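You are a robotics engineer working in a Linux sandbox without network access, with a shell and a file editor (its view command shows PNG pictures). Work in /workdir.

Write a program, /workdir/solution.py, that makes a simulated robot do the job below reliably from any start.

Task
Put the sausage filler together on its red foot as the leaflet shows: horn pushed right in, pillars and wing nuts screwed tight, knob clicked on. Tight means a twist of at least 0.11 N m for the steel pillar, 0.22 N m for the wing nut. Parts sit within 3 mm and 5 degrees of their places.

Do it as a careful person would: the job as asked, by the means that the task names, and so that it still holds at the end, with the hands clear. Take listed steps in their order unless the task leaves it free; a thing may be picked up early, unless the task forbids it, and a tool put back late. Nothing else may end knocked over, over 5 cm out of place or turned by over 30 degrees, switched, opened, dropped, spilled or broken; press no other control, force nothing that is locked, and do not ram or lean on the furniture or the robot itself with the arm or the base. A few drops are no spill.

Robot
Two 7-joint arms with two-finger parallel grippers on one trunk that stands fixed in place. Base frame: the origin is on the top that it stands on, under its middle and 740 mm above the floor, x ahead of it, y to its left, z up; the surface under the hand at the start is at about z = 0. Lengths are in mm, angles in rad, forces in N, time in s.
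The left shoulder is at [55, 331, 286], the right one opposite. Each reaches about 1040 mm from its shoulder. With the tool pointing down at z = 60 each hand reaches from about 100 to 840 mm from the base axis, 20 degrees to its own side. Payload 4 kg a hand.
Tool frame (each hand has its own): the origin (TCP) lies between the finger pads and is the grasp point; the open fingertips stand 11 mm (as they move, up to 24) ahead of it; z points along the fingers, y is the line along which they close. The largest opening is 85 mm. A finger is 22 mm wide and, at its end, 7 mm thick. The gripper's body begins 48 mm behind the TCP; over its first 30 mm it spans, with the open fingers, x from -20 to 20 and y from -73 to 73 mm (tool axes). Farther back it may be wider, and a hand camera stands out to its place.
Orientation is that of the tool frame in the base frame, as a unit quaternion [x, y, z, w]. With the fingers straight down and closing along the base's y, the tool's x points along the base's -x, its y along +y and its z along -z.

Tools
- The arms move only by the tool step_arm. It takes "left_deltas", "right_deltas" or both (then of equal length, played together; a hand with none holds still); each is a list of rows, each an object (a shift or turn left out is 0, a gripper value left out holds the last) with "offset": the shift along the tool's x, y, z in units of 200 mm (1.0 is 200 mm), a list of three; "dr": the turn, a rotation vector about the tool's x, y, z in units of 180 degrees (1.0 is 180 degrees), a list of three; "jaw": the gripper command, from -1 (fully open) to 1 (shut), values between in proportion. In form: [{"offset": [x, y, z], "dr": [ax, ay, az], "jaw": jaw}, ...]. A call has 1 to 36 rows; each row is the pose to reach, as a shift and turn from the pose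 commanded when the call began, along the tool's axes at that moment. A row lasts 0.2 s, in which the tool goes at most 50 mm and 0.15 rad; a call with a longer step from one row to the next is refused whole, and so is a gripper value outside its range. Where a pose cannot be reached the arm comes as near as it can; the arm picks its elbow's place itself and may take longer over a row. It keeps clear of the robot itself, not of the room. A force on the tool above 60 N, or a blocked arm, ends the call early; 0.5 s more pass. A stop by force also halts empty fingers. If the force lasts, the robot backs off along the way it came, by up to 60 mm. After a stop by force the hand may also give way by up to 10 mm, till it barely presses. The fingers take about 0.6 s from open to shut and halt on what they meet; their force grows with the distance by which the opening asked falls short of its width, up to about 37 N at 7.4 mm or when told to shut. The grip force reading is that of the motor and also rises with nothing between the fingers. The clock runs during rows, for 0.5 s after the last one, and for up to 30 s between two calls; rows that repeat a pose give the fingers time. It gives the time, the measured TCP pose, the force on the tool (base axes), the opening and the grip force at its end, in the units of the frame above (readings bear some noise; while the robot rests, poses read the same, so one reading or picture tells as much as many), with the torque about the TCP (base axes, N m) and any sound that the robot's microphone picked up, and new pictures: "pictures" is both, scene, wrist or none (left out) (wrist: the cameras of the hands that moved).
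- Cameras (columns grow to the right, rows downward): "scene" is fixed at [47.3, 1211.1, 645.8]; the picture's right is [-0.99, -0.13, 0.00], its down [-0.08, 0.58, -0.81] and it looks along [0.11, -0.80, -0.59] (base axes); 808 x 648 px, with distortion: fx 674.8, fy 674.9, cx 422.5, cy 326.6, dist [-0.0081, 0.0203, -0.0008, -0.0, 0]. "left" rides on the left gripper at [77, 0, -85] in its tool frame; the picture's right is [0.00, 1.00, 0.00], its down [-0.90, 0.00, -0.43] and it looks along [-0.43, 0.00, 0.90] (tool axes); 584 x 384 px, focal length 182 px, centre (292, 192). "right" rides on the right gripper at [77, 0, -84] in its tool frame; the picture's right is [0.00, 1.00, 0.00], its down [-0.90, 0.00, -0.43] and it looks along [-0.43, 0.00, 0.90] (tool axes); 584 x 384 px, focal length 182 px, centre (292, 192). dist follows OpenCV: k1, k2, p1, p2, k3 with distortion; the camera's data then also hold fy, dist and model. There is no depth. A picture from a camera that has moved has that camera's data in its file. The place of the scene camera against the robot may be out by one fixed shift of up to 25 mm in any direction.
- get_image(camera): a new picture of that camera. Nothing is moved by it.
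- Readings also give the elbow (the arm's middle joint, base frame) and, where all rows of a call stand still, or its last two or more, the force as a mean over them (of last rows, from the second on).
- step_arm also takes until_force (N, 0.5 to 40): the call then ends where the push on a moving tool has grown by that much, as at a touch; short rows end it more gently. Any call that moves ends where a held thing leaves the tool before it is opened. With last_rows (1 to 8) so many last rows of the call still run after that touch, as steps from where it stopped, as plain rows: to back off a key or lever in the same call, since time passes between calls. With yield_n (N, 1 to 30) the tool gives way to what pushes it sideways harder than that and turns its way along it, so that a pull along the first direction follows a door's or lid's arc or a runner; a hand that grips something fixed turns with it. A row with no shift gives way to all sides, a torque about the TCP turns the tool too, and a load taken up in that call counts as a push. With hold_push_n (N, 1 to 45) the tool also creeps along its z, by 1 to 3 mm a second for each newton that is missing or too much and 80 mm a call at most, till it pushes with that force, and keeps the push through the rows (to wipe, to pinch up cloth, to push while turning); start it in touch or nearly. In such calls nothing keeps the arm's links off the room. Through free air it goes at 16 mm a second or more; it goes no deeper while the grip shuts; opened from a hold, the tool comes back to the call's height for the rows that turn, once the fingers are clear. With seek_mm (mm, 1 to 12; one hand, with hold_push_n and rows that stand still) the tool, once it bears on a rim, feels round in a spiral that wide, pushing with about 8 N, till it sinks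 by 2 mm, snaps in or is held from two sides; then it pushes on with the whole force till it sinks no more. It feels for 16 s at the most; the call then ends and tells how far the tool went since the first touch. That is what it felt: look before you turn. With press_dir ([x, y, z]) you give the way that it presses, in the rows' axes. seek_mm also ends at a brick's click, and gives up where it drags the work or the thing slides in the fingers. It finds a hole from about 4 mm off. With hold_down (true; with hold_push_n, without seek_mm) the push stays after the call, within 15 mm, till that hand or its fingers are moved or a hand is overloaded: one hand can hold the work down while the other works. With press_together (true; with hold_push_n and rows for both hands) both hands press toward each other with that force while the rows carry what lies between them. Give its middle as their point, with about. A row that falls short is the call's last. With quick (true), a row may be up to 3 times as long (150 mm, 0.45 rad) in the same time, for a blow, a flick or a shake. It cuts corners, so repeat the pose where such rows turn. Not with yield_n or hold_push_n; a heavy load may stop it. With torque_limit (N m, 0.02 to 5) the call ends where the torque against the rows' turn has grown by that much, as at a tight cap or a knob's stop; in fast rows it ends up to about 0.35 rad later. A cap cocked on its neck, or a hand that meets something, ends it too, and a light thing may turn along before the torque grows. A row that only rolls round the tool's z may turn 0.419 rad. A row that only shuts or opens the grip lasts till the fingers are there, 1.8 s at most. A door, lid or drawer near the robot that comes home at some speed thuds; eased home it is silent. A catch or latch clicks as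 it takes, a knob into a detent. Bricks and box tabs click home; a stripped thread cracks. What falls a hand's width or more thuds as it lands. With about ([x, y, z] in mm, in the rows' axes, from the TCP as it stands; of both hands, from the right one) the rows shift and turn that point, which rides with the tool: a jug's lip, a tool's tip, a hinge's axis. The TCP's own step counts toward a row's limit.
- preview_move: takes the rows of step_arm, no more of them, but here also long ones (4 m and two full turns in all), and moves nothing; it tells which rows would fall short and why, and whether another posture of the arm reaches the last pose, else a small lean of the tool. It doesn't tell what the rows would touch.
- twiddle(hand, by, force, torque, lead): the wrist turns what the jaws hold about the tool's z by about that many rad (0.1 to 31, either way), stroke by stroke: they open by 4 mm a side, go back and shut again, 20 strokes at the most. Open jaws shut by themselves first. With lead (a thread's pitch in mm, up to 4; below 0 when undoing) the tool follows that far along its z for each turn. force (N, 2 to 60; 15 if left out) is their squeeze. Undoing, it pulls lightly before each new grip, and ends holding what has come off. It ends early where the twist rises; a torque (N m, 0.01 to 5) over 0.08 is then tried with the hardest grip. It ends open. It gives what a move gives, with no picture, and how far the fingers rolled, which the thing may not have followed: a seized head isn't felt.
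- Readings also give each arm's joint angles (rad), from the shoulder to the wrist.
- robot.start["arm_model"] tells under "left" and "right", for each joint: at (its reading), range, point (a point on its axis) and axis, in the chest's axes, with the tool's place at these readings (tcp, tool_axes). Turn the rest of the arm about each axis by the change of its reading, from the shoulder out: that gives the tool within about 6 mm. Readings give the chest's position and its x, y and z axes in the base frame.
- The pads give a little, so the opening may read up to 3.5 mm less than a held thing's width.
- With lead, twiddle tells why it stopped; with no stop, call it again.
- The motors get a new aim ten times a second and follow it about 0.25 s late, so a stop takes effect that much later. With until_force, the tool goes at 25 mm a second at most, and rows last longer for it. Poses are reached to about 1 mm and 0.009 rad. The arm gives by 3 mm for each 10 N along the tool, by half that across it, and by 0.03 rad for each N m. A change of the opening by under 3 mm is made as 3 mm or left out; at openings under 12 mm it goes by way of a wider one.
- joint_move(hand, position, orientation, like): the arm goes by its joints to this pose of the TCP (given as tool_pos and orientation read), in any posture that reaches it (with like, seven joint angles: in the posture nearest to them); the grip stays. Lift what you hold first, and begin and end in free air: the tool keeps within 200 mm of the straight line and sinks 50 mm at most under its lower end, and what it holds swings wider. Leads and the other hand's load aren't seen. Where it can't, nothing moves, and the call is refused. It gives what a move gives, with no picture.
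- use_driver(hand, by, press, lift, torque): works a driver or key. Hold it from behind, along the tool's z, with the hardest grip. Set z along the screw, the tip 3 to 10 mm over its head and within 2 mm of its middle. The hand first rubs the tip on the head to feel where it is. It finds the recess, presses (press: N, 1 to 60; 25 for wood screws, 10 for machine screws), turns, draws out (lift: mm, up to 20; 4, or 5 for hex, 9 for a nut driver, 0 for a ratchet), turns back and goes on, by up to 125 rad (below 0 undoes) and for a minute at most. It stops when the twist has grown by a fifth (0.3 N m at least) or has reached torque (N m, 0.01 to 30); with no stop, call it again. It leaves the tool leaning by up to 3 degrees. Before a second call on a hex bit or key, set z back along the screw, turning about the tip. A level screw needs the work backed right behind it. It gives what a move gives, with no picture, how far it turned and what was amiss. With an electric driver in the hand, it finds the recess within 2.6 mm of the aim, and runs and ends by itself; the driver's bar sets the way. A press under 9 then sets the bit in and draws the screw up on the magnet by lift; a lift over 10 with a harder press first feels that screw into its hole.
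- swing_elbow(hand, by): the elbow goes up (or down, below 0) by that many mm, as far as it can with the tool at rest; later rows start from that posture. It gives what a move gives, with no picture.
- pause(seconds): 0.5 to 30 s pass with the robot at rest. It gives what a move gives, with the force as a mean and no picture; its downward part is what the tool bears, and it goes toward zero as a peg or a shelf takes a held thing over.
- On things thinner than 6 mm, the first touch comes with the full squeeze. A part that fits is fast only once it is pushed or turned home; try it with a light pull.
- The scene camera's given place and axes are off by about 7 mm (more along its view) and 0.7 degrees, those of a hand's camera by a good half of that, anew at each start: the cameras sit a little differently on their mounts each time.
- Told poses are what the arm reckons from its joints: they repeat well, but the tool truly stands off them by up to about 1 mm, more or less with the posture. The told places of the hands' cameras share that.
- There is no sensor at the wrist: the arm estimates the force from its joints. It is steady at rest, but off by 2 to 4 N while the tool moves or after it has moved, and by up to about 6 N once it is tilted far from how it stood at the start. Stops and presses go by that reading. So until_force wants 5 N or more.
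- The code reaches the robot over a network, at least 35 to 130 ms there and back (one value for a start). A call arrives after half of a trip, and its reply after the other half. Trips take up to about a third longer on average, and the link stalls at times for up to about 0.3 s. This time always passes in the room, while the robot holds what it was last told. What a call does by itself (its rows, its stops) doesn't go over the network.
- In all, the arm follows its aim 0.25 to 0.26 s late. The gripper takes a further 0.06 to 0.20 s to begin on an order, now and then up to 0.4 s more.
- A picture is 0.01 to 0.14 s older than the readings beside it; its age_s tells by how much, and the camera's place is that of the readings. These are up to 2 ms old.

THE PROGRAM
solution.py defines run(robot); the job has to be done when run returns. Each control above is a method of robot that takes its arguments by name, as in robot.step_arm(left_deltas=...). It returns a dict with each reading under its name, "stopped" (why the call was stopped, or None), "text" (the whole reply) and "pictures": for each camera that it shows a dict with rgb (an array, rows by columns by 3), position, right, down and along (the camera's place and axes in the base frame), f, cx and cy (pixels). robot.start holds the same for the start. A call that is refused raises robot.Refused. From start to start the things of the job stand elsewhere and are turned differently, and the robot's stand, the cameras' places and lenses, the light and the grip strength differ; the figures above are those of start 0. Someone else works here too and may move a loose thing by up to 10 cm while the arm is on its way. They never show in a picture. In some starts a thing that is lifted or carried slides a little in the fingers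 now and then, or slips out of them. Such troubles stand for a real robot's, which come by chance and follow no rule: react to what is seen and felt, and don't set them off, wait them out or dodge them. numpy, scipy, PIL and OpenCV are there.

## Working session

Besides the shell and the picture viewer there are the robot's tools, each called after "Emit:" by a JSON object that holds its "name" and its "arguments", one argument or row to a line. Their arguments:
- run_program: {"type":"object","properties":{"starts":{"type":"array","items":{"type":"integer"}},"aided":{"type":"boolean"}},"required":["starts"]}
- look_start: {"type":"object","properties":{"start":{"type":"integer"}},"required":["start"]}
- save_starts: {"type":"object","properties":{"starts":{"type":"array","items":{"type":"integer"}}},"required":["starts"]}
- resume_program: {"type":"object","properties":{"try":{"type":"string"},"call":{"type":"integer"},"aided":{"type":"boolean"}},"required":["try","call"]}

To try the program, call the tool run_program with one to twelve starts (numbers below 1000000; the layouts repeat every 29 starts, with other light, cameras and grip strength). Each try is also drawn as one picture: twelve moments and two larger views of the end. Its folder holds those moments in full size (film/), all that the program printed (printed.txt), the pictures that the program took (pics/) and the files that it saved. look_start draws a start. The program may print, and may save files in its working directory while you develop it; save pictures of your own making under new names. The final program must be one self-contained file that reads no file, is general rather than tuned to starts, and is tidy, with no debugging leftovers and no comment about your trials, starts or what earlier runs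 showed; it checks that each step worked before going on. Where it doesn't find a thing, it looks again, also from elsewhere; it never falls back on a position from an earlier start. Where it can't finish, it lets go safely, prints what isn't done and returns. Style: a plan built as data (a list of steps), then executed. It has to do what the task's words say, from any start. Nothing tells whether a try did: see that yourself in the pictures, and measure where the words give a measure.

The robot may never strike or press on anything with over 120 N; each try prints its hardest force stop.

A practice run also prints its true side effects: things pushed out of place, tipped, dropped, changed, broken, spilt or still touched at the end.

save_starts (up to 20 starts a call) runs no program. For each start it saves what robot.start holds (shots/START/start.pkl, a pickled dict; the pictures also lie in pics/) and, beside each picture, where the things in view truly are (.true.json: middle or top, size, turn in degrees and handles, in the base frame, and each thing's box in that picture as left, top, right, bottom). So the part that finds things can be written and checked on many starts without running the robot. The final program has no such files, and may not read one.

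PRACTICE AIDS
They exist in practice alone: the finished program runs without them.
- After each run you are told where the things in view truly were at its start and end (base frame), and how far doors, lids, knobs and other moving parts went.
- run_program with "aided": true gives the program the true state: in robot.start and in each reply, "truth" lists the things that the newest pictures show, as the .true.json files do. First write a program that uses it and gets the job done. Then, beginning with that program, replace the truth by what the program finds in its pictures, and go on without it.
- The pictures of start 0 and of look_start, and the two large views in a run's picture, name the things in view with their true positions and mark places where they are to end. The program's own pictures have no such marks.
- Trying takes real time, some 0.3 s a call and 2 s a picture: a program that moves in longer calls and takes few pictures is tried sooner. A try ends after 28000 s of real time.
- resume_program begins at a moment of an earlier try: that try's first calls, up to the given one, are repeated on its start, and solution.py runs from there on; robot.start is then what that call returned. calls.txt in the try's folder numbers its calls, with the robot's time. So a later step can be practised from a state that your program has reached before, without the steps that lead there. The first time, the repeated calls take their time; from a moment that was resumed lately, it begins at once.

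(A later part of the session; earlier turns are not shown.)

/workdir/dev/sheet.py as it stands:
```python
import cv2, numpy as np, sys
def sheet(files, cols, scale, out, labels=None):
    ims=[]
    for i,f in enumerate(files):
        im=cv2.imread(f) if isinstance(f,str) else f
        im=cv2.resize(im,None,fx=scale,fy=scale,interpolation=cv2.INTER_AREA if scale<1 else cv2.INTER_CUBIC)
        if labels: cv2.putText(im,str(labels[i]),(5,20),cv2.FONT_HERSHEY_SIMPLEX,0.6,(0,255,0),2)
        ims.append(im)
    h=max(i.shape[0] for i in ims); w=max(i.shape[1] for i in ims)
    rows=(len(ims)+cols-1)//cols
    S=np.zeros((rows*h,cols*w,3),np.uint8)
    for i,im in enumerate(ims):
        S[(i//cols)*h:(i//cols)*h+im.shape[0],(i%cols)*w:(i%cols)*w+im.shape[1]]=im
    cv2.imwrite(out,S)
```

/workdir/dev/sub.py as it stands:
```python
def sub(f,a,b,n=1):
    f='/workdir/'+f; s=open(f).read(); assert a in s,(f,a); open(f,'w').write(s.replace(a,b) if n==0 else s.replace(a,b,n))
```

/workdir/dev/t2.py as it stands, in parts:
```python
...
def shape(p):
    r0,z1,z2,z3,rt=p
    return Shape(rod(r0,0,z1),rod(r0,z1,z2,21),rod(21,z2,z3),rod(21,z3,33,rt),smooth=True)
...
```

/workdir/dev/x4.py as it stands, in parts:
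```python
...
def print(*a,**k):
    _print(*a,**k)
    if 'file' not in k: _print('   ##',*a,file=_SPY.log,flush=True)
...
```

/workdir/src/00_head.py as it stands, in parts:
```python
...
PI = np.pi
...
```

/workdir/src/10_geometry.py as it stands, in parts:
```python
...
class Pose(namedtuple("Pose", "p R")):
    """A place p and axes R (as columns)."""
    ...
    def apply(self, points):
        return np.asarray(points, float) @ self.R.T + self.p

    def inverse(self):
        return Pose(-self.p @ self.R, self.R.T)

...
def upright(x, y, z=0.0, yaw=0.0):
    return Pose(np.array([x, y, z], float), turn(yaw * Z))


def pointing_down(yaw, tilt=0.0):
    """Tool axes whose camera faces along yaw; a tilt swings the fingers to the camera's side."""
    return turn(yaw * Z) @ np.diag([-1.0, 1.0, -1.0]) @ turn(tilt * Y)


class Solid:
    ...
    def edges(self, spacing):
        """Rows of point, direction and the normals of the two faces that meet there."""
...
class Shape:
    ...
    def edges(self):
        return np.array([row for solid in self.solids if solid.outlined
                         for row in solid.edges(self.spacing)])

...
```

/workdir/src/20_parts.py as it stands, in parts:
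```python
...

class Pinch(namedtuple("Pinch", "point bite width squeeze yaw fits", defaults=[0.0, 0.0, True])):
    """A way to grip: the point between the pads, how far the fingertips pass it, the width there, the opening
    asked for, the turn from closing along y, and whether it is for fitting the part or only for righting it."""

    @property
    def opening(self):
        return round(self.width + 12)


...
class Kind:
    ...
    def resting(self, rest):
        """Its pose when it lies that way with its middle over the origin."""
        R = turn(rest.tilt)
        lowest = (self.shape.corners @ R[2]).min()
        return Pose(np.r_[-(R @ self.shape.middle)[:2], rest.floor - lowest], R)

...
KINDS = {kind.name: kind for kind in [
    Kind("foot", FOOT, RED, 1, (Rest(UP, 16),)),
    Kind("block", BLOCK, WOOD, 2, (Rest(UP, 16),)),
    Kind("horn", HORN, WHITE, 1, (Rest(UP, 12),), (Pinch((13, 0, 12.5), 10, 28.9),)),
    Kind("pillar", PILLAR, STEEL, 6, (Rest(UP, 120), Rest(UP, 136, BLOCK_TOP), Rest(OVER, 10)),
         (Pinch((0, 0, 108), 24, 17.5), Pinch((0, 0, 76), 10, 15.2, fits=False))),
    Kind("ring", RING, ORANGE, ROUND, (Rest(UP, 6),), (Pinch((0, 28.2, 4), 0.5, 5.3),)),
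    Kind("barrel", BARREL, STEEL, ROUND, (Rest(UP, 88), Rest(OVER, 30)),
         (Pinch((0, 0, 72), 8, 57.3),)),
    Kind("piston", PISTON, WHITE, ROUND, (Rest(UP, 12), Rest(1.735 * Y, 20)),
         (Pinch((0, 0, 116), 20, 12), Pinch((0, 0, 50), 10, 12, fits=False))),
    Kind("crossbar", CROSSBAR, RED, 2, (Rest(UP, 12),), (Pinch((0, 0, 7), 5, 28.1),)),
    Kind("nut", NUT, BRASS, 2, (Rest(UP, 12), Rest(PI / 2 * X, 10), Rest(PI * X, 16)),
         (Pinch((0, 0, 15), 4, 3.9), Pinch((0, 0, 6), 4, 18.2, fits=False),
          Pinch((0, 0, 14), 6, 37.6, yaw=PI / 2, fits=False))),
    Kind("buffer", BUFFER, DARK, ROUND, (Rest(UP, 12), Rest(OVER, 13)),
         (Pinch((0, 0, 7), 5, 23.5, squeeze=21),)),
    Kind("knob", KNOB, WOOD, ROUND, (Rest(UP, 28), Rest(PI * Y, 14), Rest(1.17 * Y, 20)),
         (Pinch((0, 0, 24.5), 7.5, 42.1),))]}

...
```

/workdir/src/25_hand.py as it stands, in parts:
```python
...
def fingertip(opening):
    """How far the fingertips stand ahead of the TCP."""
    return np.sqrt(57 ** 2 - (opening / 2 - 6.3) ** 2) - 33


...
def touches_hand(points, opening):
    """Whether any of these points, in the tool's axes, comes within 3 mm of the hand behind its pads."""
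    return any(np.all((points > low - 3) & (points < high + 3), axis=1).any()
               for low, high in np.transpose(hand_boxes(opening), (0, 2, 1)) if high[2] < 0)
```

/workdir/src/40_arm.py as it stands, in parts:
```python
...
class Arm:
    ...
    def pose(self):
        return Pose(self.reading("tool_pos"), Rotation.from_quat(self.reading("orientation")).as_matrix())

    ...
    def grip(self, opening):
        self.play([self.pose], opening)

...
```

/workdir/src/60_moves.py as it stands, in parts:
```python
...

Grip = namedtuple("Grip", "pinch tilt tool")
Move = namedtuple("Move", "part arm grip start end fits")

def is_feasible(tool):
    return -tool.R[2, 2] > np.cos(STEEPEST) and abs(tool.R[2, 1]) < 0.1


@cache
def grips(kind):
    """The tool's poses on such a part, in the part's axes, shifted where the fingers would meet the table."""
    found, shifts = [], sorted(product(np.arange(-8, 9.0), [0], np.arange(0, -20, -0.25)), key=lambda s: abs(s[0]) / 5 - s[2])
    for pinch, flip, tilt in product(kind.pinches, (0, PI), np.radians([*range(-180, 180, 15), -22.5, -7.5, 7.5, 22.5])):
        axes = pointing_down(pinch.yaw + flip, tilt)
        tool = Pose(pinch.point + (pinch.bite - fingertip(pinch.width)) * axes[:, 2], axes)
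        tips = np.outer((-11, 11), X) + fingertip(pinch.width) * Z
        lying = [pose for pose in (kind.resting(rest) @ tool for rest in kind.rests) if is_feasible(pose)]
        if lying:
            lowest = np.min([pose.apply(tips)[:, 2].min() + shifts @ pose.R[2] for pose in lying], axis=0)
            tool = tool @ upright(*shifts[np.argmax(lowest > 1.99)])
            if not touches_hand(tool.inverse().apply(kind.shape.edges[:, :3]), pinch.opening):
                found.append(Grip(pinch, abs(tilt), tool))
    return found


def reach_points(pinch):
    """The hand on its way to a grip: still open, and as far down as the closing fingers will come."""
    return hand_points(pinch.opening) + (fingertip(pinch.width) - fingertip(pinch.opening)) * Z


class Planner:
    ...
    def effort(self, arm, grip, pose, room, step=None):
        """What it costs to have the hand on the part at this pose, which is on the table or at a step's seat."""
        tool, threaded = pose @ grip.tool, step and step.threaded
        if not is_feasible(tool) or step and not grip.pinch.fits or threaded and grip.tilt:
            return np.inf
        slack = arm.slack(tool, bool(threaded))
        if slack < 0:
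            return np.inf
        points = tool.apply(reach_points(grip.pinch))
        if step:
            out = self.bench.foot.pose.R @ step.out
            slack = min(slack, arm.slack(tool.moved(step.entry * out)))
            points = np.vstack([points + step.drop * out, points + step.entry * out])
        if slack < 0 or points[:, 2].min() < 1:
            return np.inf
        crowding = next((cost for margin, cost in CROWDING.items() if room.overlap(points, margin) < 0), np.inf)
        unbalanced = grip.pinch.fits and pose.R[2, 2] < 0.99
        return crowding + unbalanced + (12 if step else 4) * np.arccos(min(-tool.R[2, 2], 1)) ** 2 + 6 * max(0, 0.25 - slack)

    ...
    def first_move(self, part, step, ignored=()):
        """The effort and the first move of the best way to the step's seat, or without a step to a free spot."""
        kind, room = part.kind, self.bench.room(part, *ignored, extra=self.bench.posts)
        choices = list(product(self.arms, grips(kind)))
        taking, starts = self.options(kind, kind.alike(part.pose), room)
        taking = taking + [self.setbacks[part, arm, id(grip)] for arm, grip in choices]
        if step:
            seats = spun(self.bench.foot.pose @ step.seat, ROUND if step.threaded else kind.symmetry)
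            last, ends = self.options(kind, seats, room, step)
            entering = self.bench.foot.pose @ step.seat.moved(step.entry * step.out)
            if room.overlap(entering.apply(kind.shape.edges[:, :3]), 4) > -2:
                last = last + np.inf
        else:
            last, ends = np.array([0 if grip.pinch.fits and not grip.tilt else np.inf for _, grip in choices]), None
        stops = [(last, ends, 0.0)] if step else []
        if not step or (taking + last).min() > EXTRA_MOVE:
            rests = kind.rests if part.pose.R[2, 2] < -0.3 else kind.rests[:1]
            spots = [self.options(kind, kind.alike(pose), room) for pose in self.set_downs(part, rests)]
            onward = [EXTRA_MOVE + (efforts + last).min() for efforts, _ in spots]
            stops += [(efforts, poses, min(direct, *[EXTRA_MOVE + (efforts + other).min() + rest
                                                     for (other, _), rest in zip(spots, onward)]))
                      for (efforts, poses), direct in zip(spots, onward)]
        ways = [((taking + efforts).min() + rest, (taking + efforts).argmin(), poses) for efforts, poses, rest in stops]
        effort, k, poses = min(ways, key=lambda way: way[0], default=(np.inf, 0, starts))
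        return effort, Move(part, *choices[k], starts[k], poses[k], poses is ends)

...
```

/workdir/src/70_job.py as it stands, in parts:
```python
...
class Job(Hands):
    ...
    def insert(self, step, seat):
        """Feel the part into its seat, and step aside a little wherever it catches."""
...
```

```bash
cd /workdir && cat src/70_job.py src/90_plan.py
```

```text
# ------------------------------------------------------------------ moving about

OVER_PARTS = 178.0
HELD_FAST = np.array([2, 0.3, 0.4, 0.005, 0.03, 0.02])
HELD_LOOSELY = np.array([5, 0.3, 5, 0.005, 0.2, 0.02])


@dataclass
class Cargo:
    """A part in the fingers, with its pose in the tool's axes."""

    part: Part
    grip: Grip
    held: Pose


class Hands:
    """Looks, takes and carries, with one arm at a time while the other waits at the side."""

    def __init__(self, rig, bench):
        self.rig, self.bench = rig, bench
        self.arm = self.cargo = None
        self.feet = {}

    def free_level(self, poses, floor):
        """The lowest height at which the hand and what it holds clear the floor and all things at these poses."""
        points = hand_points(WIDEST)
        if self.cargo:
            points = np.vstack([points, self.cargo.held.apply(self.cargo.part.kind.shape.edges[:, :3])])
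        room = self.bench.room(self.cargo and self.cargo.part)
        lack = max(max(room.overlap(placed, 20) + 25, floor - placed[:, 2].min())
                   for placed in (pose.apply(points) for pose in poses))
        return min(HIGH + 20, poses[0].p[2] + lack)

    def fly_over(self, goal):
        """Go to the pose, or as low over it as is free, above all loose parts."""
        arm = self.arm
        level = self.free_level(arm.way(arm.pose.at_height(HIGH - 70), goal.at_height(HIGH - 70)), OVER_PARTS)
        if arm.pose.p[2] < level - 2:
            arm.move(arm.pose.at_height(level))
        if not self.cargo and arm.opening < WIDEST - 2:
            arm.grip(WIDEST)
        arm.swing(goal.at_height(max(level, goal.p[2])))

    def descend(self, goal):
        """Go straight down to the pose, on guard for a touch."""
        if self.arm.feel(goal.moved(4 * Z), 9, pace=5):
            raise Trouble(f"something is in the way at {self.arm.pose.p.round()}")
        self.arm.move(goal)

    def park(self):
        arm = self.arm
        self.fly_over(arm.perch(arm.shoulder + 430 * heading(0.95 * arm.outward)).moved(40 * Z))

    def use(self, arm):
        if self.arm not in (None, arm):
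            self.park()
        self.arm = arm

    def sweep(self, arm, shift):
        """Pictures from a zigzag along this arm's half of the table."""
        self.use(arm)
        views = []
        for k, y in enumerate(np.arange(-30, 900, 60)):
            go = arm.move if k % 5 else self.fly_over
            go(Pose(np.array([310 + shift + 25 * (-1) ** k, arm.outward * y, HIGH + 10]),
                    pointing_down(arm.outward * PI / 2, -max(0, y - 600) / 600)))
            views.append(arm.look())
        return views

    def circle(self, arm, point):
        """Pictures from four sides, with the hand as low over the point as is safe."""
        self.use(arm)
        poses = [arm.perch(point, roll) for roll in (-2.3, -0.8, 0.8, 2.3)]
        level, views = self.free_level(poses, OVER_PARTS), []
        for pose in poses:
            self.fly_over(pose.at_height(level))
            views.append(arm.look())
        return views

    def glance(self, *parts):
        """See that these parts, and the tall ones near the hand, still stand where they did."""
        view = self.arm.look()
        for part in self.bench.loose():
            corners, before = part.pose.apply(part.kind.shape.corners), part.middle
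            tall = corners[:, 2].max() > 40 and part.distance(view.tool.p) < 180 and view.shows(corners).mean() > 0.9
            if tall or part in parts:
                self.bench.confirm(part, [view])
                if part.lost or part.distance(before) > 8:
                    raise Trouble(f"the {part.kind.name} is not where it was")

    def take(self, move):
        arm, part, pinch = move.arm, move.part, move.grip.pinch
        self.use(arm)
        self.fly_over(move.start @ move.grip.tool)
        part.pose = move.start
        self.glance(part)
        arm.move((part.pose @ move.grip.tool).at_height(arm.pose.p[2]), pinch.opening)
        self.descend((part.pose @ move.grip.tool).moved(45 * Z))
        self.glance(part)
        self.descend(part.pose @ move.grip.tool)
        arm.grip(pinch.squeeze)
        if abs(arm.opening - pinch.width) > 3:
            raise Trouble(f"the grip on the {part.kind.name} reads {arm.opening} mm")
        meant, actual = move.grip.tool.inverse(), arm.pose.inverse() @ part.pose
        slide = (actual.apply(pinch.point) - meant.apply(pinch.point)) * (1, 0, 1)
        held = meant.nudged(np.r_[slide, turn_of(actual.R @ meant.R.T) * Y], np.array(pinch.point))
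        self.cargo = Cargo(part, move.grip, held)

    def see_cargo(self):
        """Find how the part sits in the fingers, in which it may have slid; tells whether it is there."""
        view, cargo = self.arm.look(), self.cargo
        guesses = [(0, HELD_FAST)] + [(drop, HELD_LOOSELY) for drop in (0, 5, 10)]
        fits = [fit(cargo.part.kind.shape, (view.tool @ cargo.held).moved(-drop * Z), [view], spread,
                    (4, 3, 2, 1.5, 1.5), view.tool.R, cargo.grip.pinch.point) for drop, spread in guesses]
        best = max(fits, key=lambda found: found.support * (1.5 if found is fits[0] else 1))
        if best.support < SEEN:
            return False
        cargo.held = view.tool.inverse() @ best.pose
        return True

    def bring(self, pose):
        """Carry the part over this pose, and down till it hangs just above it."""
        self.fly_over(pose.moved(20 * Z) @ self.cargo.held.inverse())
        self.descend(pose.moved(14 * Z) @ self.cargo.held.inverse())
        if not self.see_cargo():
            raise Trouble(f"the {self.cargo.part.kind.name} does not show in the fingers")

    def let_go(self, pose):
        self.arm.grip(self.cargo.grip.pinch.opening)
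        self.cargo.part.pose, self.cargo = pose, None

    def set_down(self, pose):
        self.bring(pose)
        self.arm.move(pose.moved(8 * Z) @ self.cargo.held.inverse())
        self.arm.feel(pose.moved(-2 * Z) @ self.cargo.held.inverse(), 5)
        self.let_go(pose)


# ------------------------------------------------------------------ fitting

PITCH, CATCH_TURN = 1.25, 3.0
ATTEMPTS = 6
HOPS = ([(0, 0, yaw) for yaw in (0.012, -0.012)]
        + ring_of(1.2, 6) + ring_of(2.4, 10)
        + [(0, 0, yaw) for yaw in (0.024, -0.024)])
ON_SEAT = np.array([1.5, 1.5, 3, 0.03, 0.03, 0.3])


class Job(Hands):
    def __init__(self, robot, plan):
        rig = Rig(robot)
        shoulders = [arm.shoulder for arm in rig.arms]
        super().__init__(rig, Bench([step.kind for step in plan], rig.readings["chest position"], shoulders))
        self.plan, self.planner, self.doubts = plan, None, []

    def get_bearings(self):
        """Find the foot, true up the hands' cameras on it, find the parts and chart all else."""
        bench, foot = self.bench, self.bench.foot
        for self.arm in reversed(self.rig.arms):
            self.park()
        for shift in (0, -40, 40):
            sweeps = {arm: self.sweep(arm, shift) for arm in self.rig.arms}
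            views = sum(sweeps.values(), [])
            bench.search(Overview(views, (310, 0), (200, 760)), [foot])
            if not foot.lost:
                break
        else:
            raise Trouble("the foot is not to be seen")
        bench.chart(sweeps.values())
        for arm in reversed(self.rig.arms):
            if foot.distance(arm.shoulder) < 700:
                near = [view for view in sweeps[arm] if foot.distance(view.camera().p) < 200]
                foot.pose = self.feet[arm] = fit(FOOT, foot.pose, self.circle(arm, foot.pose.p) + near, ON_TABLE,
                                                 (12, 8, 6, 4, 3, 2, 1.5, 1.5), lens=arm.lens).pose
        bench.search(self.kit_overview(views), bench.parts)
        bench.chart(sweeps.values())
        assembly = [(KINDS[step.kind].shape, foot.pose @ step.seat.moved(k * step.entry * step.out))
                    for step in self.plan for k in (0, 1)]
        self.planner = Planner(bench, list(self.feet), assembly)

    def kit_overview(self, views):
        foot = self.bench.foot
        return Overview([view for view in views if foot.distance(view.camera().p) < 620], (280, foot.pose.p[1]), (300, 450))

    def look_round(self, point):
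        """Check the things near the point, and look there for those that are lost."""
        arm = min(self.feet, key=lambda arm: length((arm.perch(point).p - point)[:2]) + 20 * (arm is not self.arm))
        views = self.circle(arm, point)
        for part in self.bench.known():
            if not part.fitted and part is not self.bench.foot and part.distance(point) < 150:
                self.bench.confirm(part, views)
        self.bench.search(Overview(views, point, (230, 230)), self.bench.parts, fallen=True, likely=LIKELY_CLOSE_UP)

    def recover(self):
        """After trouble: put down what the hand holds, and look where things have gone."""
        place = self.arm.pose.p
        if self.cargo and abs(self.arm.opening - self.cargo.grip.pinch.width) < 3 and self.see_cargo():
            self.set_down(self.planner.spot_for(self.arm, self.cargo))
        elif self.cargo:
            self.cargo.part.lost = True
            self.let_go(self.arm.pose @ self.cargo.held)
        else:
            self.arm.grip(max(self.arm.opening, min(self.arm.opening + 12, 40)))
        self.look_round(place)
        for part in self.bench.parts:
            if part.lost and part.pose and part.distance(place) > 100:
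                self.look_round(part.middle)
            part.pose = None if part.lost else part.pose

    def find(self, name):
        """Make sure that a loose part of this kind is known, if need be by sweeping the table anew."""
        for shift in (-40, 40, None):
            if any(part.kind.name == name for part in self.bench.loose()):
                return
            if shift:
                views = sum((self.sweep(arm, shift) for arm in self.feet), [])
                self.bench.search(Overview(views, (300, self.bench.foot.pose.p[1]), (360, 700)), self.bench.parts, fallen=True)
        raise Trouble(f"no loose {name} is to be seen")

    def insert(self, step, seat):
        """Feel the part into its seat, and step aside a little wherever it catches."""
        arm, out, across = self.arm, self.feet[self.arm].R @ step.out, self.feet[self.arm].R[:, 1]
        self.bring(seat.moved(step.entry * out))
        to_tool = self.cargo.held.inverse()
        if step.threaded and -to_tool.R[2, 2] < np.cos(0.1):
            raise Trouble(f"the {step.kind} sits askew in the fingers")
        aim, centre, gap, hops = seat, seat, step.entry, iter(HOPS)
        arm.move(aim.moved(gap * out + 8 * Z) @ to_tool)
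        while True:
            for lift in (4, 0):
                arm.move(aim.moved(gap * out + lift * (Z if gap == step.entry else out)) @ to_tool)
            arm.feel(aim.moved(-3 * out) @ to_tool, step.force)
            short = ((arm.pose @ self.cargo.held).p - seat.p) @ out
            if short < step.proud and (not step.threaded or self.catch_thread()):
                return
            if short < gap - 12:
                centre, hops = aim, iter(HOPS)
            gap, hop = min(step.entry, max(short, step.proud) + 4), next(hops, None)
            arm.move(arm.pose.moved((gap + 4 - short if hop else step.entry - short) * out))
            if not hop:
                raise Trouble(f"the {step.kind} does not go in")
            aim = centre.nudged(np.r_[hop[0] * across + hop[1] * np.cross(across, out), hop[2] * out])

    def catch_thread(self):
        """Give the part its first half turn under a light push; tells whether it then holds a pull."""
        arm, foot_of_part = self.arm, self.cargo.held.p
        arm.play(line(arm.pose, arm.pose.nudged(np.r_[0, 0, 0, -CATCH_TURN * Z], foot_of_part), about=foot_of_part), hold_push_n=8)
        pressed = arm.pose
        arm.feel(pressed.moved(7 * Z), 18, pace=1.5)
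        return arm.pose.p[2] < pressed.p[2] + 1.0

    def tighten_pillar(self, part, grip):
        self.arm.move(Pose((part.pose @ grip.tool).p + 3 * Z, pointing_down(self.arm.pose.yaw)))
        for _ in range(5):
            reply = self.rig.call("twiddle", hand=self.arm.side, by=28, force=20, torque=0.3, lead=PITCH)
            if "rose to the torque" in reply["text"] and reply["fingers rolled"] < 0.06:
                return
        raise Trouble("the pillar does not come tight")

    def tighten_nut(self, part, grip):
        """Half turns with a wide new grip for each, till the wings force the fingers apart, which takes 0.4 N m."""
        arm = self.arm
        for stroke in range(14):
            arm.grip(48)
            arm.spin(PI)
            arm.move(Pose((part.pose @ grip.tool).p + max(0, 5 - stroke * PITCH / 2) * Z, pointing_down(arm.pose.yaw)))
            arm.grip(0)
            snug, halfway, wary = arm.opening, arm.pose.yaw - PI / 2, stroke > 7
            if abs(snug - grip.pinch.width) > 2:
                raise Trouble("the wings are not between the fingers")
            for _ in range(30):
                left = PI / 2 + wrap(arm.pose.yaw - halfway)
                if left < 0.06:
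                    break
                wary |= arm.spin(-0.12 if wary else -left, torque_limit=0.45)
                if arm.opening > snug + 0.8:
                    part.pose = upright(*part.pose.p, arm.pose.yaw)
                    return arm.grip(grip.pinch.opening)
        raise Trouble("the wing nut does not come tight")

    def press_ring(self, part, _):
        """Push it down the spigot with a fingertip on either side."""
        arm = self.arm
        easiest = arm.perch(part.pose.p).yaw
        slanting = easiest + wrap(self.feet[arm].yaw + PI / 4 - easiest, PI / 2)
        for yaw, force in ((slanting, 8), (slanting + PI / 2, 12), (slanting, 16)):
            down = Pose(part.pose.apply(RING.corners.max(0) * Z) + fingertip(55) * Z, pointing_down(yaw))
            self.fly_over(down)
            arm.move(down.at_height(arm.pose.p[2]), 55)
            self.descend(down.moved(28 * Z))
            arm.feel(down.moved(-8 * Z), force)
            if arm.pose.p[2] < down.p[2] - 4:
                raise Trouble("the ring is not to be felt on the spigot")
            if arm.pose.p[2] < down.p[2] + 2:
                return
        raise Trouble("the ring does not go down the spigot")

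    def press_knob(self, part, _):
        arm = self.arm
        over = Pose(part.pose.apply(KNOB.corners.max(0) * Z) + (fingertip(0) + 5) * Z, pointing_down(arm.pose.yaw))
        arm.move(arm.pose.at_height(over.p[2] + 20))
        arm.move(over.moved(20 * Z), 0)
        self.descend(over)
        for push in (12, 24, 36, 45):
            arm.play([arm.pose] * 6, hold_push_n=push)
            if self.rig.snaps:
                return
        raise Trouble("the knob does not click")

    def shows_in_place(self, part):
        """Whether the part is seen where it belongs, from more sides if the first picture leaves doubt."""
        arm = self.arm
        arm.move(arm.pose.at_height(max(arm.pose.p[2] + 30, self.free_level([arm.pose], 0))))
        arm.grip(WIDEST)
        spread = ON_SEAT * (1, 1, 1, 1, 1, not part.kind.is_round(part.pose))
        for look in (lambda: [arm.look()], lambda: self.circle(arm, part.middle)):
            seen = fit(part.kind.shape, part.pose, look(), spread, about=part.kind.shape.middle, screens=self.bench.screens(part))
            if seen.support > SEEN and length(seen.pose.apply(part.kind.shape.middle) - part.middle) < 4:
                return True
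        return False

    def follow_up(self, part, doubt):
        """After a failed check: fit the part anew if it lies on the table, else leave it and note the doubt."""
        seat = part.pose
        part.fitted, part.lost = False, True
        self.look_round(seat.p)
        if not part.lost:
            raise Trouble(f"the {part.kind.name} has fallen off")
        part.pose, part.fitted, part.lost = seat, True, False
        self.doubts.append(str(doubt))

    def carry_out(self, step):
        """Make the next move for this step; tells whether it was the one that fits the part."""
        self.find(step.kind)
        move = self.planner.next_move(step)
        self.planner.setbacks[move.part, move.arm, id(move.grip)] += 0.5
        self.rig.snaps = 0
        self.take(move)
        if not move.fits:
            self.set_down(move.end)
            return False
        seat = self.feet[self.arm] @ self.bench.foot.pose.inverse() @ move.end
        self.insert(step, seat)
        self.let_go(upright(*seat.p, (self.arm.pose @ self.cargo.held).yaw))
        move.part.fitted = True
        try:
            if step.secure:
                step.secure(self, move.part, move.grip)
            if not self.shows_in_place(move.part):
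                raise Trouble(f"the {step.kind} does not show in its place")
        except Trouble as doubt:
            self.follow_up(move.part, doubt)
        return True

    def do(self, step):
        troubles, upset = 0, False
        for _ in range(3 * ATTEMPTS):
            try:
                if upset:
                    self.recover()
                    upset = False
                if self.carry_out(step):
                    return
            except Trouble as trouble:
                print(f"{step.kind}: {trouble}")
                troubles, upset = troubles + 1, True
                if troubles == ATTEMPTS:
                    break
        raise Trouble(f"the {step.kind} could not be fitted")

    def withdraw(self):
        """Put down whatever the hand still holds, and take it out of the way."""
        with suppress(Trouble):
            if self.cargo:
                self.arm.feel(self.arm.pose.at_height(0), 5, pace=5)
                self.let_go(self.arm.pose @ self.cargo.held)
        with suppress(Trouble):
            if self.arm:
                self.park()
# ------------------------------------------------------------------ the plan

Step = namedtuple("Step", [
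    "kind", "seat",  # the kind of part, and its seat on the foot
    "entry",  # how far out it is lined up
    "proud",  # how far out it may stop when it has gone in
    "secure",  # what makes it fast
    "threaded",
    "drop",  # how far out the hand has to let go
    "force",  # the push that feels it in
    "out"], defaults=[None, False, 0, 6, Z])

PLAN = [
    Step("horn", upright(-89, 0, 21.5), 34, 3, force=8, out=-X),
    Step("pillar", upright(0, -STUD_SPAN, BOSS_TOP), 13, 6, Job.tighten_pillar, threaded=True),
    Step("pillar", upright(0, STUD_SPAN, BOSS_TOP), 13, 6, Job.tighten_pillar, threaded=True),
    Step("ring", upright(0, 0, SHOULDER), 26, 19.5, Job.press_ring, drop=17),
    Step("barrel", upright(0, 0, 63), 18, 6, force=9),
    Step("piston", upright(0, 0, SPIGOT_TOP), 84, 15),
    Step("crossbar", upright(0, 0, 154, PI / 2), 58, 8),
    Step("nut", upright(0, -STUD_SPAN, 168), 12, 8.5, Job.tighten_nut, threaded=True),
    Step("nut", upright(0, STUD_SPAN, 168), 12, 8.5, Job.tighten_nut, threaded=True),
    Step("buffer", upright(0, 0, 168), 44, 10),
    Step("knob", upright(0, 0, 193), 19, 6, Job.press_knob),
]


def run(robot):
    job, left = Job(robot, PLAN), list(PLAN)
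    try:
        job.get_bearings()
        while left:
            job.do(left[0])
            print(f"{left.pop(0).kind}: done")
    except Trouble as trouble:
        print(f"Stopped, as {trouble}. Not done: {', '.join(step.kind for step in left)}.")
    job.withdraw()
    for doubt in job.doubts:
        print(f"Perhaps not done: {doubt}.")
```

```bash
cd /workdir && ls dev && cat dev/build.py dev/go.sh dev/spy.py dev/x4.py dev/log.py dev/bench3.py dev/sub.py dev/rv.py
```

```text
bench1.py
bench2.py
bench3.py
build.py
data.py
det.py
det2.py
detrep.py
e1.py
explore_lib.py
geo.py
go.sh
lib.py
log.py
m_foot.py
m_parts.py
out
rv.py
sheet.py
spy.py
ster.py
sub.py
t.py
t2.py
t3.py
vis.py
x1.py
x2.py
x3.py
x4.py
xlib.py
import sys,glob
# build.py [extra files...]  -> solution.py ; without extras: the clean program
parts=[open(f).read().strip('\n') for f in sorted(glob.glob('/workdir/src/*.py'))]
txt='\n\n\n'.join(parts)+'\n'
for f in sys.argv[1:]: txt+=open(f).read()
open('/workdir/solution.py','w').write(txt)
compile(txt,'solution.py','exec')
#!/bin/bash
# go.sh            -> harness build; go.sh RUN STEP -> resume build, prints the call number
cd /workdir
if [ -z "$1" ]; then python3 dev/build.py dev/spy.py dev/x4.py; exit; fi
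d=$(ls -d /workdir/runs/${1/:/_start}*); echo "RESUME=('$d',$2)" > dev/out/resume.py
python3 dev/build.py dev/spy.py dev/x4.py dev/out/resume.py; basename $d; grep "STEP $2 " $d/spy.txt


# ---- dev only ----
import pickle as _pk, time as _tm
class Spy:
    def __init__(s,robot):
        s._r=robot; s.start=robot.start; s.Refused=robot.Refused; s.n=0; s.truth=robot.start.get('truth'); s.log=open('spy.txt','w'); s.t0=_tm.time()
        _pk.dump(robot.start,open('start.pkl','wb'))
    def __getattr__(s,name):
        f=getattr(s._r,name)
        def g(**kw):
            s.n+=1
            try: r=f(**kw)
            except s.Refused as e:
                print(s.n,name,'REFUSED',e,file=s.log,flush=True); raise
            if r.get('truth'): s.truth=r['truth']
            h=kw.get('hand') or kw.get('camera') or ('left' if 'left_deltas' in kw else 'right')
            std=('t:','left_','right_','chest','truth')
            extra=' | '.join(l for l in r['text'].split('\n') if not l.startswith(std) and 'joints allow' not in l)
            opts={k:(len(v) if k.endswith('deltas') else v) for k,v in kw.items()}
            rd=' '.join(f"{k}={r.get(h+'_'+kk)}" for k,kk in (('p','tool_pos'),('F','ft_force'),('T','wrist_torque'),('w','width'),('g','gripper_force'))) if h+'_tool_pos' in r else ''
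            q=r.get(h+'_joint angles')
            print(s.n,r.get('t'),name,opts,rd,'q='+','.join(f'{x:.2f}' for x in q) if q else '',extra,file=s.log,flush=True)
            if r.get('pictures'): _pk.dump(r,open(f'r{s.n:04d}.pkl','wb'))
            return r
        return g
def say(*a):
    print(*a); print('   #',*a,file=_SPY.log,flush=True)
np.set_printoptions(precision=2,suppress=True,linewidth=200)

NAME={'red foot':'foot','pillar block':'block','white filling horn':'horn','steel pillar':'pillar','orange seal ring':'ring','steel barrel':'barrel','white piston':'piston','red crossbar':'crossbar','wing nut':'nut','rubber buffer':'buffer','wooden push knob':'knob'}
def note(*a): print('   #',*a,file=_SPY.log,flush=True)
def vs_truth(name,pose):
    sh=KINDS[name].shape; m=pose.apply(sh.middle)
    T=[t for t in _SPY.truth or [] if NAME.get(t['name'])==name]
    if not T: return 'no truth'
    t=min(T,key=lambda t:length(m-t['centre']))
    return f"err {m-t['centre']} yaw {np.degrees(pose.yaw):.1f}/{t['yaw']} tilt {np.degrees(np.arccos(min(1,pose.R[2,2]))):.1f}/{t.get('tilt')} z0 {t.get('foot_top_z')}"
_fit=fit; _quiet=[0]
def fit(shape,pose,views,*a,**k):
    f=_fit(shape,pose,views,*a,**k)
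    if not _quiet[0]:
        name=[n for n,kd in KINDS.items() if kd.shape is shape][0]
        note('fit',name,f'n={len(views)} sup={f.support:.2f} moved',f.pose.apply(shape.middle)-pose.apply(shape.middle),vs_truth(name,f.pose))
    return f
def _wrap(cls,name,before=None,after=None):
    g=getattr(cls,name)
    def h(self,*a,**k):
        note('>',name,before(self,*a,**k) if before else '')
        r=g(self,*a,**k)
        if after: note('<',name,after(self,r,*a))
        return r
    setattr(cls,name,h)
_sight=Overview.sightings
def _sg(self,kind,rests,count=10):
    S=sorted(_sight(self,kind,rests,count),key=lambda s:-s.rating)
    note('sightings',kind.name,[(round(float(s.rating),2),*s.pose.apply(kind.shape.middle).round().astype(int).tolist()) for s in S[:4]]); return S
Overview.sightings=_sg
_search=Bench.search
def _s(self,ov,parts,**k):
    lost=[p for p in parts if p.lost]; _quiet[0]=1; _search(self,ov,parts,**k); _quiet[0]=0
    for p in lost: note('search',p.kind.name,'LOST' if p.lost else (p.middle.round(),vs_truth(p.kind.name,p.pose)))
Bench.search=_s
_wrap(Hands,'take',lambda s,m:f'{m.part.kind.name} {m.arm.side} tilt {np.degrees(m.grip.tilt):.0f} fits {m.fits} {m.start.p}->{m.end.p}')
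for _n in ('bring','set_down','let_go','circle','see_cargo'): _wrap(Hands,_n)
for _n in ('insert','recover','look_round','shows_in_place'): _wrap(Job,_n)
_wrap(Job,'catch_thread',after=lambda s,r:r)
_feel=Arm.feel
def _f(self,goal,force,pace=2.0):
    r=_feel(self,goal,force,pace); c=_JOB.cargo
    note('feel',r,'short',self.pose.p-goal.p,(self.pose@c.held).p if c else ''); return r
Arm.feel=_f
_init=Job.__init__
def _i(self,*a):
    global _JOB
    _JOB=self; _init(self,*a)
Job.__init__=_i
def _state():
    b=_JOB.bench
    return dict(parts=[(p.pose and tuple(p.pose),p.lost,p.fitted) for p in b.parts],others=b.others.heights,area=b.kit_area.points,
        lens=[(a.lens.error,[(tuple(t),tuple(c)) for t,c in a.lens.sightings]) for a in _JOB.rig.arms],feet={a.side:tuple(p) for a,p in _JOB.feet.items()},arm=_JOB.arm.side)
_do=Job.do; _k=[0]
def _d(self,step):
    k=[i for i,s in enumerate(PLAN) if s is step][0]
    st=_state(); st['others']=st['others'].astype(np.float16); _pk.dump(st,open(f'state{k}.pkl','wb')); note('=========== STEP',k,step.kind,'at spy call',_SPY.n)
    _do(self,step)
Job.do=_d
_print=print
def print(*a,**k):
    _print(*a,**k)
    if 'file' not in k: _print('   ##',*a,file=_SPY.log,flush=True)
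_run=run
def run(robot):
    global _SPY
    _SPY=Spy(robot)
    if RESUME:
        d,k=RESUME; st=_pk.load(open(f'{d}/state{k}.pkl','rb')) if isinstance(d,str) else d
        _SPY.start.setdefault('arm_model',_pk.load(open(f'{d}/start.pkl','rb'))['arm_model'])
        def gb(job):
            b=job.bench
            for p,(pose,p.lost,p.fitted) in zip(b.parts,st['parts']): p.pose=pose and Pose(*pose)
            b.others=Room(st['others'].astype(np.float32)); b.kit_area=Delaunay(st['area'])
            for a,(e,s) in zip(job.rig.arms,st['lens']):
                a.lens.error=e
                for t,c in s: a.lens.note(Pose(*t),Pose(*c))
                if a.side in st['feet']: job.feet[a]=Pose(*st['feet'][a.side])
                if a.side==st['arm']: job.arm=a
            job.planner=Planner(b,list(job.feet),[(KINDS[s.kind].shape,b.foot.pose@s.seat.moved(j*s.entry*s.out)) for s in PLAN for j in (0,1)])
            do=job.do; job.do=lambda step: None if [i for i,s in enumerate(PLAN) if s is step][0]<k else do(step)
        Job.get_bearings=gb
    _run(_SPY)
RESUME=None
import sys,glob,re
def rd(a):
    n,_,s=a.partition(':'); return glob.glob(f'/workdir/runs/{int(n):03d}_start{s or chr(42)}')[0]
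d=rd(sys.argv[1])
L=open(d+'/spy.txt').read().split('\n')
a,b=(int(sys.argv[2]),int(sys.argv[3])) if len(sys.argv)>3 else (0,10**9)
mode=sys.argv[4] if len(sys.argv)>4 else 'all'
k=0
for l in L:
    m=re.match(r'(\d+) ',l)
    if m: k=int(m.group(1))
    if not a<=k<=b: continue
    if m and (mode=='notes' or ('get_image' in l)): continue
    l=l.replace('step_arm ','').replace("'left_deltas'",'L').replace("'right_deltas'",'R').replace("'",'').replace(', ',',').replace('np.float64','')
    l=re.sub(r'position: \[.*?\],like.*?\}','}',l); l=re.sub(r' +',' ',l)
    print((f'{k}' if not m else '')+l[:330])
from bench2 import *
def planner(job):
    b=job.bench; foot=b.foot
    arms=[a for a in job.rig.arms if foot.distance(a.shoulder)<700]
    assembly=[(KINDS[st.kind].shape,foot.pose@st.seat.moved(k*st.entry*st.out)) for st in PLAN for k in (0,1)]
    return Planner(b,arms,assembly)
def dry(job,pl,steps):
    out=[]
    for st in steps:
        for _ in range(5):
            try: m=pl.next_move(st)
            except Trouble as e: out.append(f'!!{st.kind}:{e}'); return out
            room=job.bench.room(m.part,extra=job.bench.posts)
            e1=pl.effort(m.arm,m.grip,m.start,room); e2=pl.effort(m.arm,m.grip,m.end,room,st if m.fits else None)
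            if not m.fits or e1>0.7 or e2>1.1: out.append(f"{'' if m.fits else 'SHIFT '}{m.part.kind.name}/{m.arm.side[0]}{round(np.degrees(m.grip.tilt)) or ''} {e1:.1f}+{e2:.1f}"+('' if m.fits else f' {m.start.p[:2].round()}->{m.end.p[:2].round()}'))
            m.part.pose=m.end; m.part.fitted=m.fits
            if m.fits: break
        else: out.append('!!loop'); return out
    return out
if __name__=='__main__':
  for s in STARTS[int(sys.argv[1]):int(sys.argv[2])]:
    job,TA,top=restore(s); pl=planner(job); t0=time.time()
    print(s%29,[a.side[0] for a in pl.arms],'; '.join(dry(job,pl,PLAN)),f't={time.time()-t0:.0f}',flush=True)
def sub(f,a,b,n=1):
    f='/workdir/'+f; s=open(f).read(); assert a in s,(f,a); open(f,'w').write(s.replace(a,b) if n==0 else s.replace(a,b,n))
from lib import *
NAME={'pillar block':'block','white filling horn':'horn','steel pillar':'pillar','orange seal ring':'ring','steel barrel':'barrel','white piston':'piston','red crossbar':'crossbar','wing nut':'nut','rubber buffer':'buffer','wooden push knob':'knob'}
import re
def view_at(n,k):
    d=run_dir(n); r=reply(n,k); side,p=list(r['pictures'].items())[0]
    st=pickle.load(open(sorted(glob.glob(d+'/state*.pkl'))[-1],'rb')); e,s=st['lens'][side=='right']
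    lens=Lens(); lens.error=e
    for t,c in s: lens.note(Pose(*t),Pose(*c))
    w=85
    for l in open(d+'/spy.txt'):
        m=re.match(r'(\d+) .* w=([\d.]+)',l)
        if m and int(m.group(1))<k: w=float(m.group(2))
    cam=Pose(np.array(p['position'],float),Rotation.from_matrix(np.c_[p['right'],p['down'],p['along']]).as_matrix())
    return View(p,lens,cam.moved(-lens.offset)@lens.mount.inverse(),w),r.get('truth')
def true_pose(T,name,near=None):
    ts=[t for t in T if NAME.get(t['name'])==name]; t=ts[0] if near is None else min(ts,key=lambda t:length(np.subtract(t['centre'][:2],near)))
    yaw=np.radians(t['yaw']+90*(name in('horn','pillar'))); sh=KINDS[name].shape; p=upright(0,0,0,yaw)
    return p.moved(t['centre']-p.apply(sh.middle))
```

```bash
cd /workdir/dev && cat > /tmp/p1.py <<'EOF'
from sub import sub
sub('src/20_parts.py','''class Pinch(namedtuple("Pinch", "point bite width squeeze yaw fits", defaults=[0.0, 0.0, True])):
    """A way to grip: the point between the pads, how far the fingertips pass it, the width there, the opening
    asked for, the turn from closing along y, and whether it is for fitting the part or only for righting it."""
''','''class Pinch(namedtuple("Pinch", "point bite width lean squeeze yaw", defaults=[-1.0, 0.0, 0.0])):
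    """A way to grip: the point between the pads, how far the fingertips pass it, the width there, the
    most that the tool may lean when it fits the part (below 0: the grip is only for righting the part),
    the opening asked for, and the turn from closing along y."""
''')
sub('src/20_parts.py','Pinch((13, 0, 12.5), 10, 28.9)','Pinch((13, 0, 12.5), 10, 28.9, 1)')
sub('src/20_parts.py','(Pinch((0, 0, 108), 24, 17.5), Pinch((0, 0, 76), 10, 15.2, fits=False))','(Pinch((0, 0, 108), 24, 17.5, 0), Pinch((0, 0, 76), 10, 15.2))')
sub('src/20_parts.py','Pinch((0, 28.2, 4), 0.5, 5.3)','Pinch((0, 28.2, 4), 0.5, 5.3, 0.2)')
sub('src/20_parts.py','Pinch((0, 0, 72), 8, 57.3)','Pinch((0, 0, 72), 8, 57.3, 1)')
sub('src/20_parts.py','(Pinch((0, 0, 116), 20, 12), Pinch((0, 0, 50), 10, 12, fits=False))','(Pinch((0, 0, 116), 20, 12, 1), Pinch((0, 0, 50), 10, 12))')
sub('src/20_parts.py','Pinch((0, 0, 7), 5, 28.1)','Pinch((0, 0, 7), 5, 28.1, 1)')
sub('src/20_parts.py','''(Pinch((0, 0, 15), 4, 3.9), Pinch((0, 0, 6), 4, 18.2, fits=False),
          Pinch((0, 0, 14), 6, 37.6, yaw=PI / 2, fits=False))''','''(Pinch((0, 0, 15), 4, 3.9, 0), Pinch((0, 0, 6), 4, 18.2), Pinch((0, 0, 14), 6, 37.6, yaw=PI / 2),
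          Pinch((0, 0, 9), 4, 37.6, yaw=PI / 2))''')
sub('src/20_parts.py','Pinch((0, 0, 7), 5, 23.5, squeeze=21)','Pinch((0, 0, 7), 5, 23.5, 0.6, squeeze=21)')
sub('src/20_parts.py','Pinch((0, 0, 24.5), 7.5, 42.1)','Pinch((0, 0, 24.5), 7.5, 42.1, 0.6)')

sub('src/60_moves.py','''Grip = namedtuple("Grip", "pinch tilt tool")
Move''','''TILTS = np.radians([*range(-180, 180, 15), -22.5, -7.5, 7.5, 22.5])
SHIFTS = np.array([*product(np.arange(-8, 9.0), [0], np.arange(0, -20, -0.25))])

Grip = namedtuple("Grip", "pinch tilt tool flaw")
Move''')
a=open('/workdir/src/60_moves.py').read()
i,j=a.index('@cache\ndef grips'),a.index('def reach_points')
a=a[:i]+'''@cache
def grips(kind):
    """The tool's poses on such a part, in the part's axes, shifted where the fingers would meet the table."""
    found = []
    for pinch, flip, tilt in product(kind.pinches, (0, PI), TILTS):
        axes = pointing_down(pinch.yaw + flip, tilt)
        tool = Pose(pinch.point + (pinch.bite - fingertip(pinch.width)) * axes[:, 2], axes)
        tips = np.outer((-11, 11), X) + fingertip(pinch.width) * Z
        depths = np.minimum(pinch.bite + SHIFTS[:, 2], 11 - np.abs(SHIFTS[:, 0]))
        flaws = np.maximum(min(pinch.bite, 4) - depths, 0) + np.abs(SHIFTS) @ (0.03, 0, 0.01)
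        lying = [pose for pose in (kind.resting(rest) @ tool for rest in kind.rests) if is_feasible(pose)]
        clear = [pose.apply(tips)[:, 2].min() + SHIFTS @ pose.R[2] > 1.99 for pose in lying]
        for k in {np.argmin(flaws + 99 * ~(first & second)) for first, second in product(clear, clear)}:
            shifted = tool @ upright(*SHIFTS[k])
            if flaws[k] < 4 and not touches_hand(shifted.inverse().apply(kind.shape.edges[:, :3]), pinch.opening):
                found.append(Grip(pinch, abs(tilt), shifted, flaws[k]))
    return found


'''+a[j:]
open('/workdir/src/60_moves.py','w').write(a)
sub('src/60_moves.py','if not is_feasible(tool) or step and not grip.pinch.fits or threaded and grip.tilt:','if not is_feasible(tool) or step and grip.tilt > grip.pinch.lean:')
sub('src/60_moves.py','''        unbalanced = grip.pinch.fits and pose.R[2, 2] < 0.99
        return crowding + unbalanced + (12 if step else 4) * np.arccos(min(-tool.R[2, 2], 1)) ** 2 + 6 * max(0, 0.25 - slack)''','''        unbalanced = grip.pinch.lean >= 0 and pose.R[2, 2] < 0.99
        leaning = (12 if step else 4) * np.arccos(min(-tool.R[2, 2], 1)) ** 2
        return crowding + unbalanced + leaning + grip.flaw / 2 + 6 * max(0, 0.25 - slack)''')
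sub('src/60_moves.py','0 if grip.pinch.fits and not grip.tilt else np.inf','0 if grip.tilt == 0 <= grip.pinch.lean else np.inf')
EOF
python3 /tmp/p1.py && cat lib.py | head -40 && cat > /tmp/g.py <<'EOF'
import sys; sys.path.insert(0,'/workdir/dev')
from lib import *
for n,k in KINDS.items():
    if not k.pinches: continue
    G=grips(k); print(n,len(G))
    rows={}
    for g in G:
        ok=[i for i,r in enumerate(k.rests) if is_feasible(k.resting(r)@g.tool) and (k.resting(r)@g.tool).apply(reach_points(g.pinch))[:,2].min()>1]
        l=g.tool.inverse().apply(g.pinch.point)
        rows.setdefault((k.pinches.index(g.pinch),tuple(ok)),set()).add((round(np.degrees(g.tilt)),round(abs(l[0])),round(fingertip(g.pinch.width)-l[2],1)))
    for key,v in rows.items():
        if n in('nut','buffer','knob','ring','horn','crossbar') or len(key[1])>1: print('  ',key,' '.join(f'{a}:{b}/{c:g}' for a,b,c in sorted(v)))
EOF
python3 /tmp/g.py
```

```text
Traceback (most recent call last):
  File "/tmp/p1.py", line 1, in <module>
    from sub import sub
ModuleNotFoundError: No module named 'sub'
python3.13: can't open file '/tmp/g.py': [Errno 2] No such file or directory
```

```bash
cd /workdir/dev && export PYTHONPATH=/workdir/dev && python3 /tmp/p1.py && cat lib.py | head -40; cat > /tmp/g.py <<'EOF'
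import sys; sys.path.insert(0,'/workdir/dev')
from lib import *
for n,k in KINDS.items():
    if not k.pinches: continue
    G=grips(k); print(n,len(G))
    rows={}
    for g in G:
        ok=[i for i,r in enumerate(k.rests) if is_feasible(k.resting(r)@g.tool) and (k.resting(r)@g.tool).apply(reach_points(g.pinch))[:,2].min()>1]
        l=g.tool.inverse().apply(g.pinch.point)
        rows.setdefault((k.pinches.index(g.pinch),tuple(ok)),set()).add((round(np.degrees(g.tilt)),round(abs(l[0])),round(fingertip(g.pinch.width)-l[2],1)))
    for key,v in rows.items():
        if n in('nut','buffer','knob','ring','horn','crossbar') or len(key[1])>1: print('  ',key,' '.join(f'{a}:{b}/{c:g}' for a,b,c in sorted(v)))
EOF
python3 /tmp/g.py
```

```text
import sys,os,glob,pickle,json
exec(''.join(open(f).read()+'\n' for f in sorted(glob.glob('/workdir/src/*.py'))))
from sheet import sheet
np.set_printoptions(precision=2,suppress=True,linewidth=200)
def draw(v,sh,pose,size=60,zoom=5,centre=None,gamma=0.7,screens=(),extra=()):
    uv=v.outline(sh,pose,screens)[1]
    c=np.round(((uv.min(0)+uv.max(0))/2 if len(uv) else v.project(pose.p)) if centre is None else centre).astype(int); c=np.clip(c,0,[584,384])
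    im=cv2.copyMakeBorder(np.clip(v.image[...,::-1],0,255).astype(np.uint8),300,300,300,300,0)[c[1]+300-size:c[1]+300+size,c[0]+300-size:c[0]+300+size]
    im=cv2.resize((255*(im/255.)**gamma).astype(np.uint8),None,fx=zoom,fy=zoom,interpolation=cv2.INTER_CUBIC)
    for pts,col in [(uv,(0,255,0))]+[(v.outline(s,p)[1],(255,0,255)) for s,p in extra]:
        for u in (pts-c+size+0.5)*zoom-0.5: cv2.circle(im,tuple(int(x) for x in np.round(u*16)),12,col,-1,cv2.LINE_AA,4)
    return im
def run_dir(a):
    n,_,s=str(a).partition(':'); return glob.glob(f'/workdir/runs/{int(n):03d}_start{s or chr(42)}')[0]
def reply(n,k): return pickle.load(open(f'{run_dir(n)}/r{k:04d}.pkl','rb'))
def crop(n,k,box=(192,100,392,280),zoom=3,gamma=0.7):
    p=list(reply(n,k)['pictures'].values())[0]; im=p['rgb'][box[1]:box[3],box[0]:box[2],::-1]
    im=cv2.resize((255*(im/255.)**gamma).astype(np.uint8),None,fx=zoom,fy=zoom,interpolation=cv2.INTER_CUBIC)
    cv2.putText(im,str(k),(5,20),0,0.6,(0,255,0),2); return imTraceback (most recent call last):
  File "/tmp/g.py", line 2, in <module>
    from lib import *
  File "/workdir/dev/lib.py", line 2, in <module>
    exec(''.join(open(f).read()+'\n' for f in sorted(glob.glob('/workdir/src/*.py'))))
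    ~~~~^^^^^^^^^^^^^^^^^^^^^^^^^^^^^^^^^^^^^^^^^^^^^^^^^^^^^^^^^^^^^^^^^^^^^^^^^^^^^^
  File "<string>", line 11, in <module>
ModuleNotFoundError: No module named 'cv2'
```

```bash
cd /workdir/dev && python3 /tmp/g.py
```

```text
horn 26
   (0, ()) 60:2/5.5
   (0, (0,)) 0:0/10 7:0/9.2 7:0/9.3 15:0/8 22:0/6.7 22:0/6.8 30:0/5.7 45:0/4 60:2/5.5
pillar 70
   (0, (0, 1)) 0:0/24 7:0/24 15:0/24 22:0/24 30:0/24 30:5/5.3 45:0/24 60:0/24
   (0, (0, 1, 2)) 30:5/5.3 45:5/5 60:3/4.5
   (1, (0, 1)) 30:5/5.3 45:0/10 60:0/10
   (1, (0, 1, 2)) 30:5/5.3 45:4/4 60:3/4.5
ring 26
   (0, ()) 60:8/-1.3
   (0, (0,)) 0:0/0.5 7:0/0.5 15:6/0.5 22:7/0.5 30:8/0.5 45:8/-0.2 60:8/-1.3
barrel 34
   (0, (0, 1)) 30:0/8 45:0/8 60:0/8
piston 56
   (0, (0, 1)) 45:6/4.3 60:6/4.3
   (1, (0, 1)) 45:0/10 60:0/10
crossbar 26
   (0, ()) 60:7/3
   (0, (0,)) 0:0/5 7:3/4 15:7/4 22:7/3.8 30:7/3.2 45:7/3 60:7/3
nut 224
   (0, (2,)) 120:8/1.8 135:8/1.7 150:8/2.2 165:8/2.8 180:0/3.5
   (0, ()) 60:0/4 120:8/1.8
   (0, (0,)) 0:0/4 7:0/4 15:0/4 22:0/4 30:0/4 45:0/4 60:0/4
   (1, (2,)) 120:0/4 135:0/4 150:0/4 165:0/4 180:0/4
   (1, ()) 60:8/2.7 120:0/4
   (1, (0,)) 0:0/4 7:7/3.5 15:7/3 22:8/3 30:8/2.7 45:8/2.5 60:8/2.7
   (2, (2,)) 120:8/3.8 135:8/3.2 150:8/3.2 165:7/3.5 180:0/4.5
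   (2, ()) 30:6/5.5 60:0/4.8 120:8/3.8 150:6/5.5
   (2, (0,)) 0:0/6 7:0/6 15:0/6 22:0/6 30:0/6 30:6/4 45:0/5.8 60:0/4.8
   (2, (0, 1)) 30:6/4 45:3/2 60:1/2.2
   (2, (1,)) 30:6/5.5 45:5/4 60:1/2.2 60:4/4 75:0/4.2 90:0/6 105:0/4.2 120:4/4 135:5/4 150:6/5.5
   (3, (2,)) 120:3/4 135:2/4 150:0/4 150:4/2 165:0/4 180:0/4
   (3, ()) 30:6/4 60:6/4 120:3/4 150:6/4
   (3, (0,)) 0:0/4 7:0/4 15:0/4 22:3/4 30:4/4 45:6/4 60:6/4
   (3, (1,)) 30:6/4 45:5/4 60:4/4 75:0/4 90:0/4 105:0/4 120:1/1.2 120:4/4 135:5/4 150:6/4
   (3, (1, 2)) 120:1/1.2 135:2/0.2 150:4/2
buffer 46
   (0, ()) 30:1/4.5 60:7/3 150:1/4.5
   (0, (1,)) 30:1/4.5 45:0/4.5 60:0/5 60:7/2.2 60:7/3 75:0/5 90:0/5 105:0/5 120:0/5 135:0/4.5 150:1/4.5
   (0, (0,)) 0:0/5 7:3/4 15:7/4 22:7/3.8 30:7/3.2 45:7/3 60:7/3
   (0, (0, 1)) 60:7/2.2 60:7/3
knob 52
   (0, (1,)) 120:6/4.2 135:6/4 150:5/4 165:1/4 180:0/6.5
   (0, ()) 60:0/7.5 120:0/7.5 120:6/4.2
   (0, (2,)) 60:0/7.5 75:0/7.5 90:0/7.5 105:0/7.5 120:0/7.5 120:6/4.2
   (0, (0, 2)) 7:0/7.5 15:0/7.5 22:0/7.5 30:0/7.5 45:0/7.5 60:0/7.5
   (0, (0,)) 0:0/7.5 7:0/7.5 15:0/7.5 22:0/7.5 30:0/7.5 45:0/7.5 60:0/7.5
```

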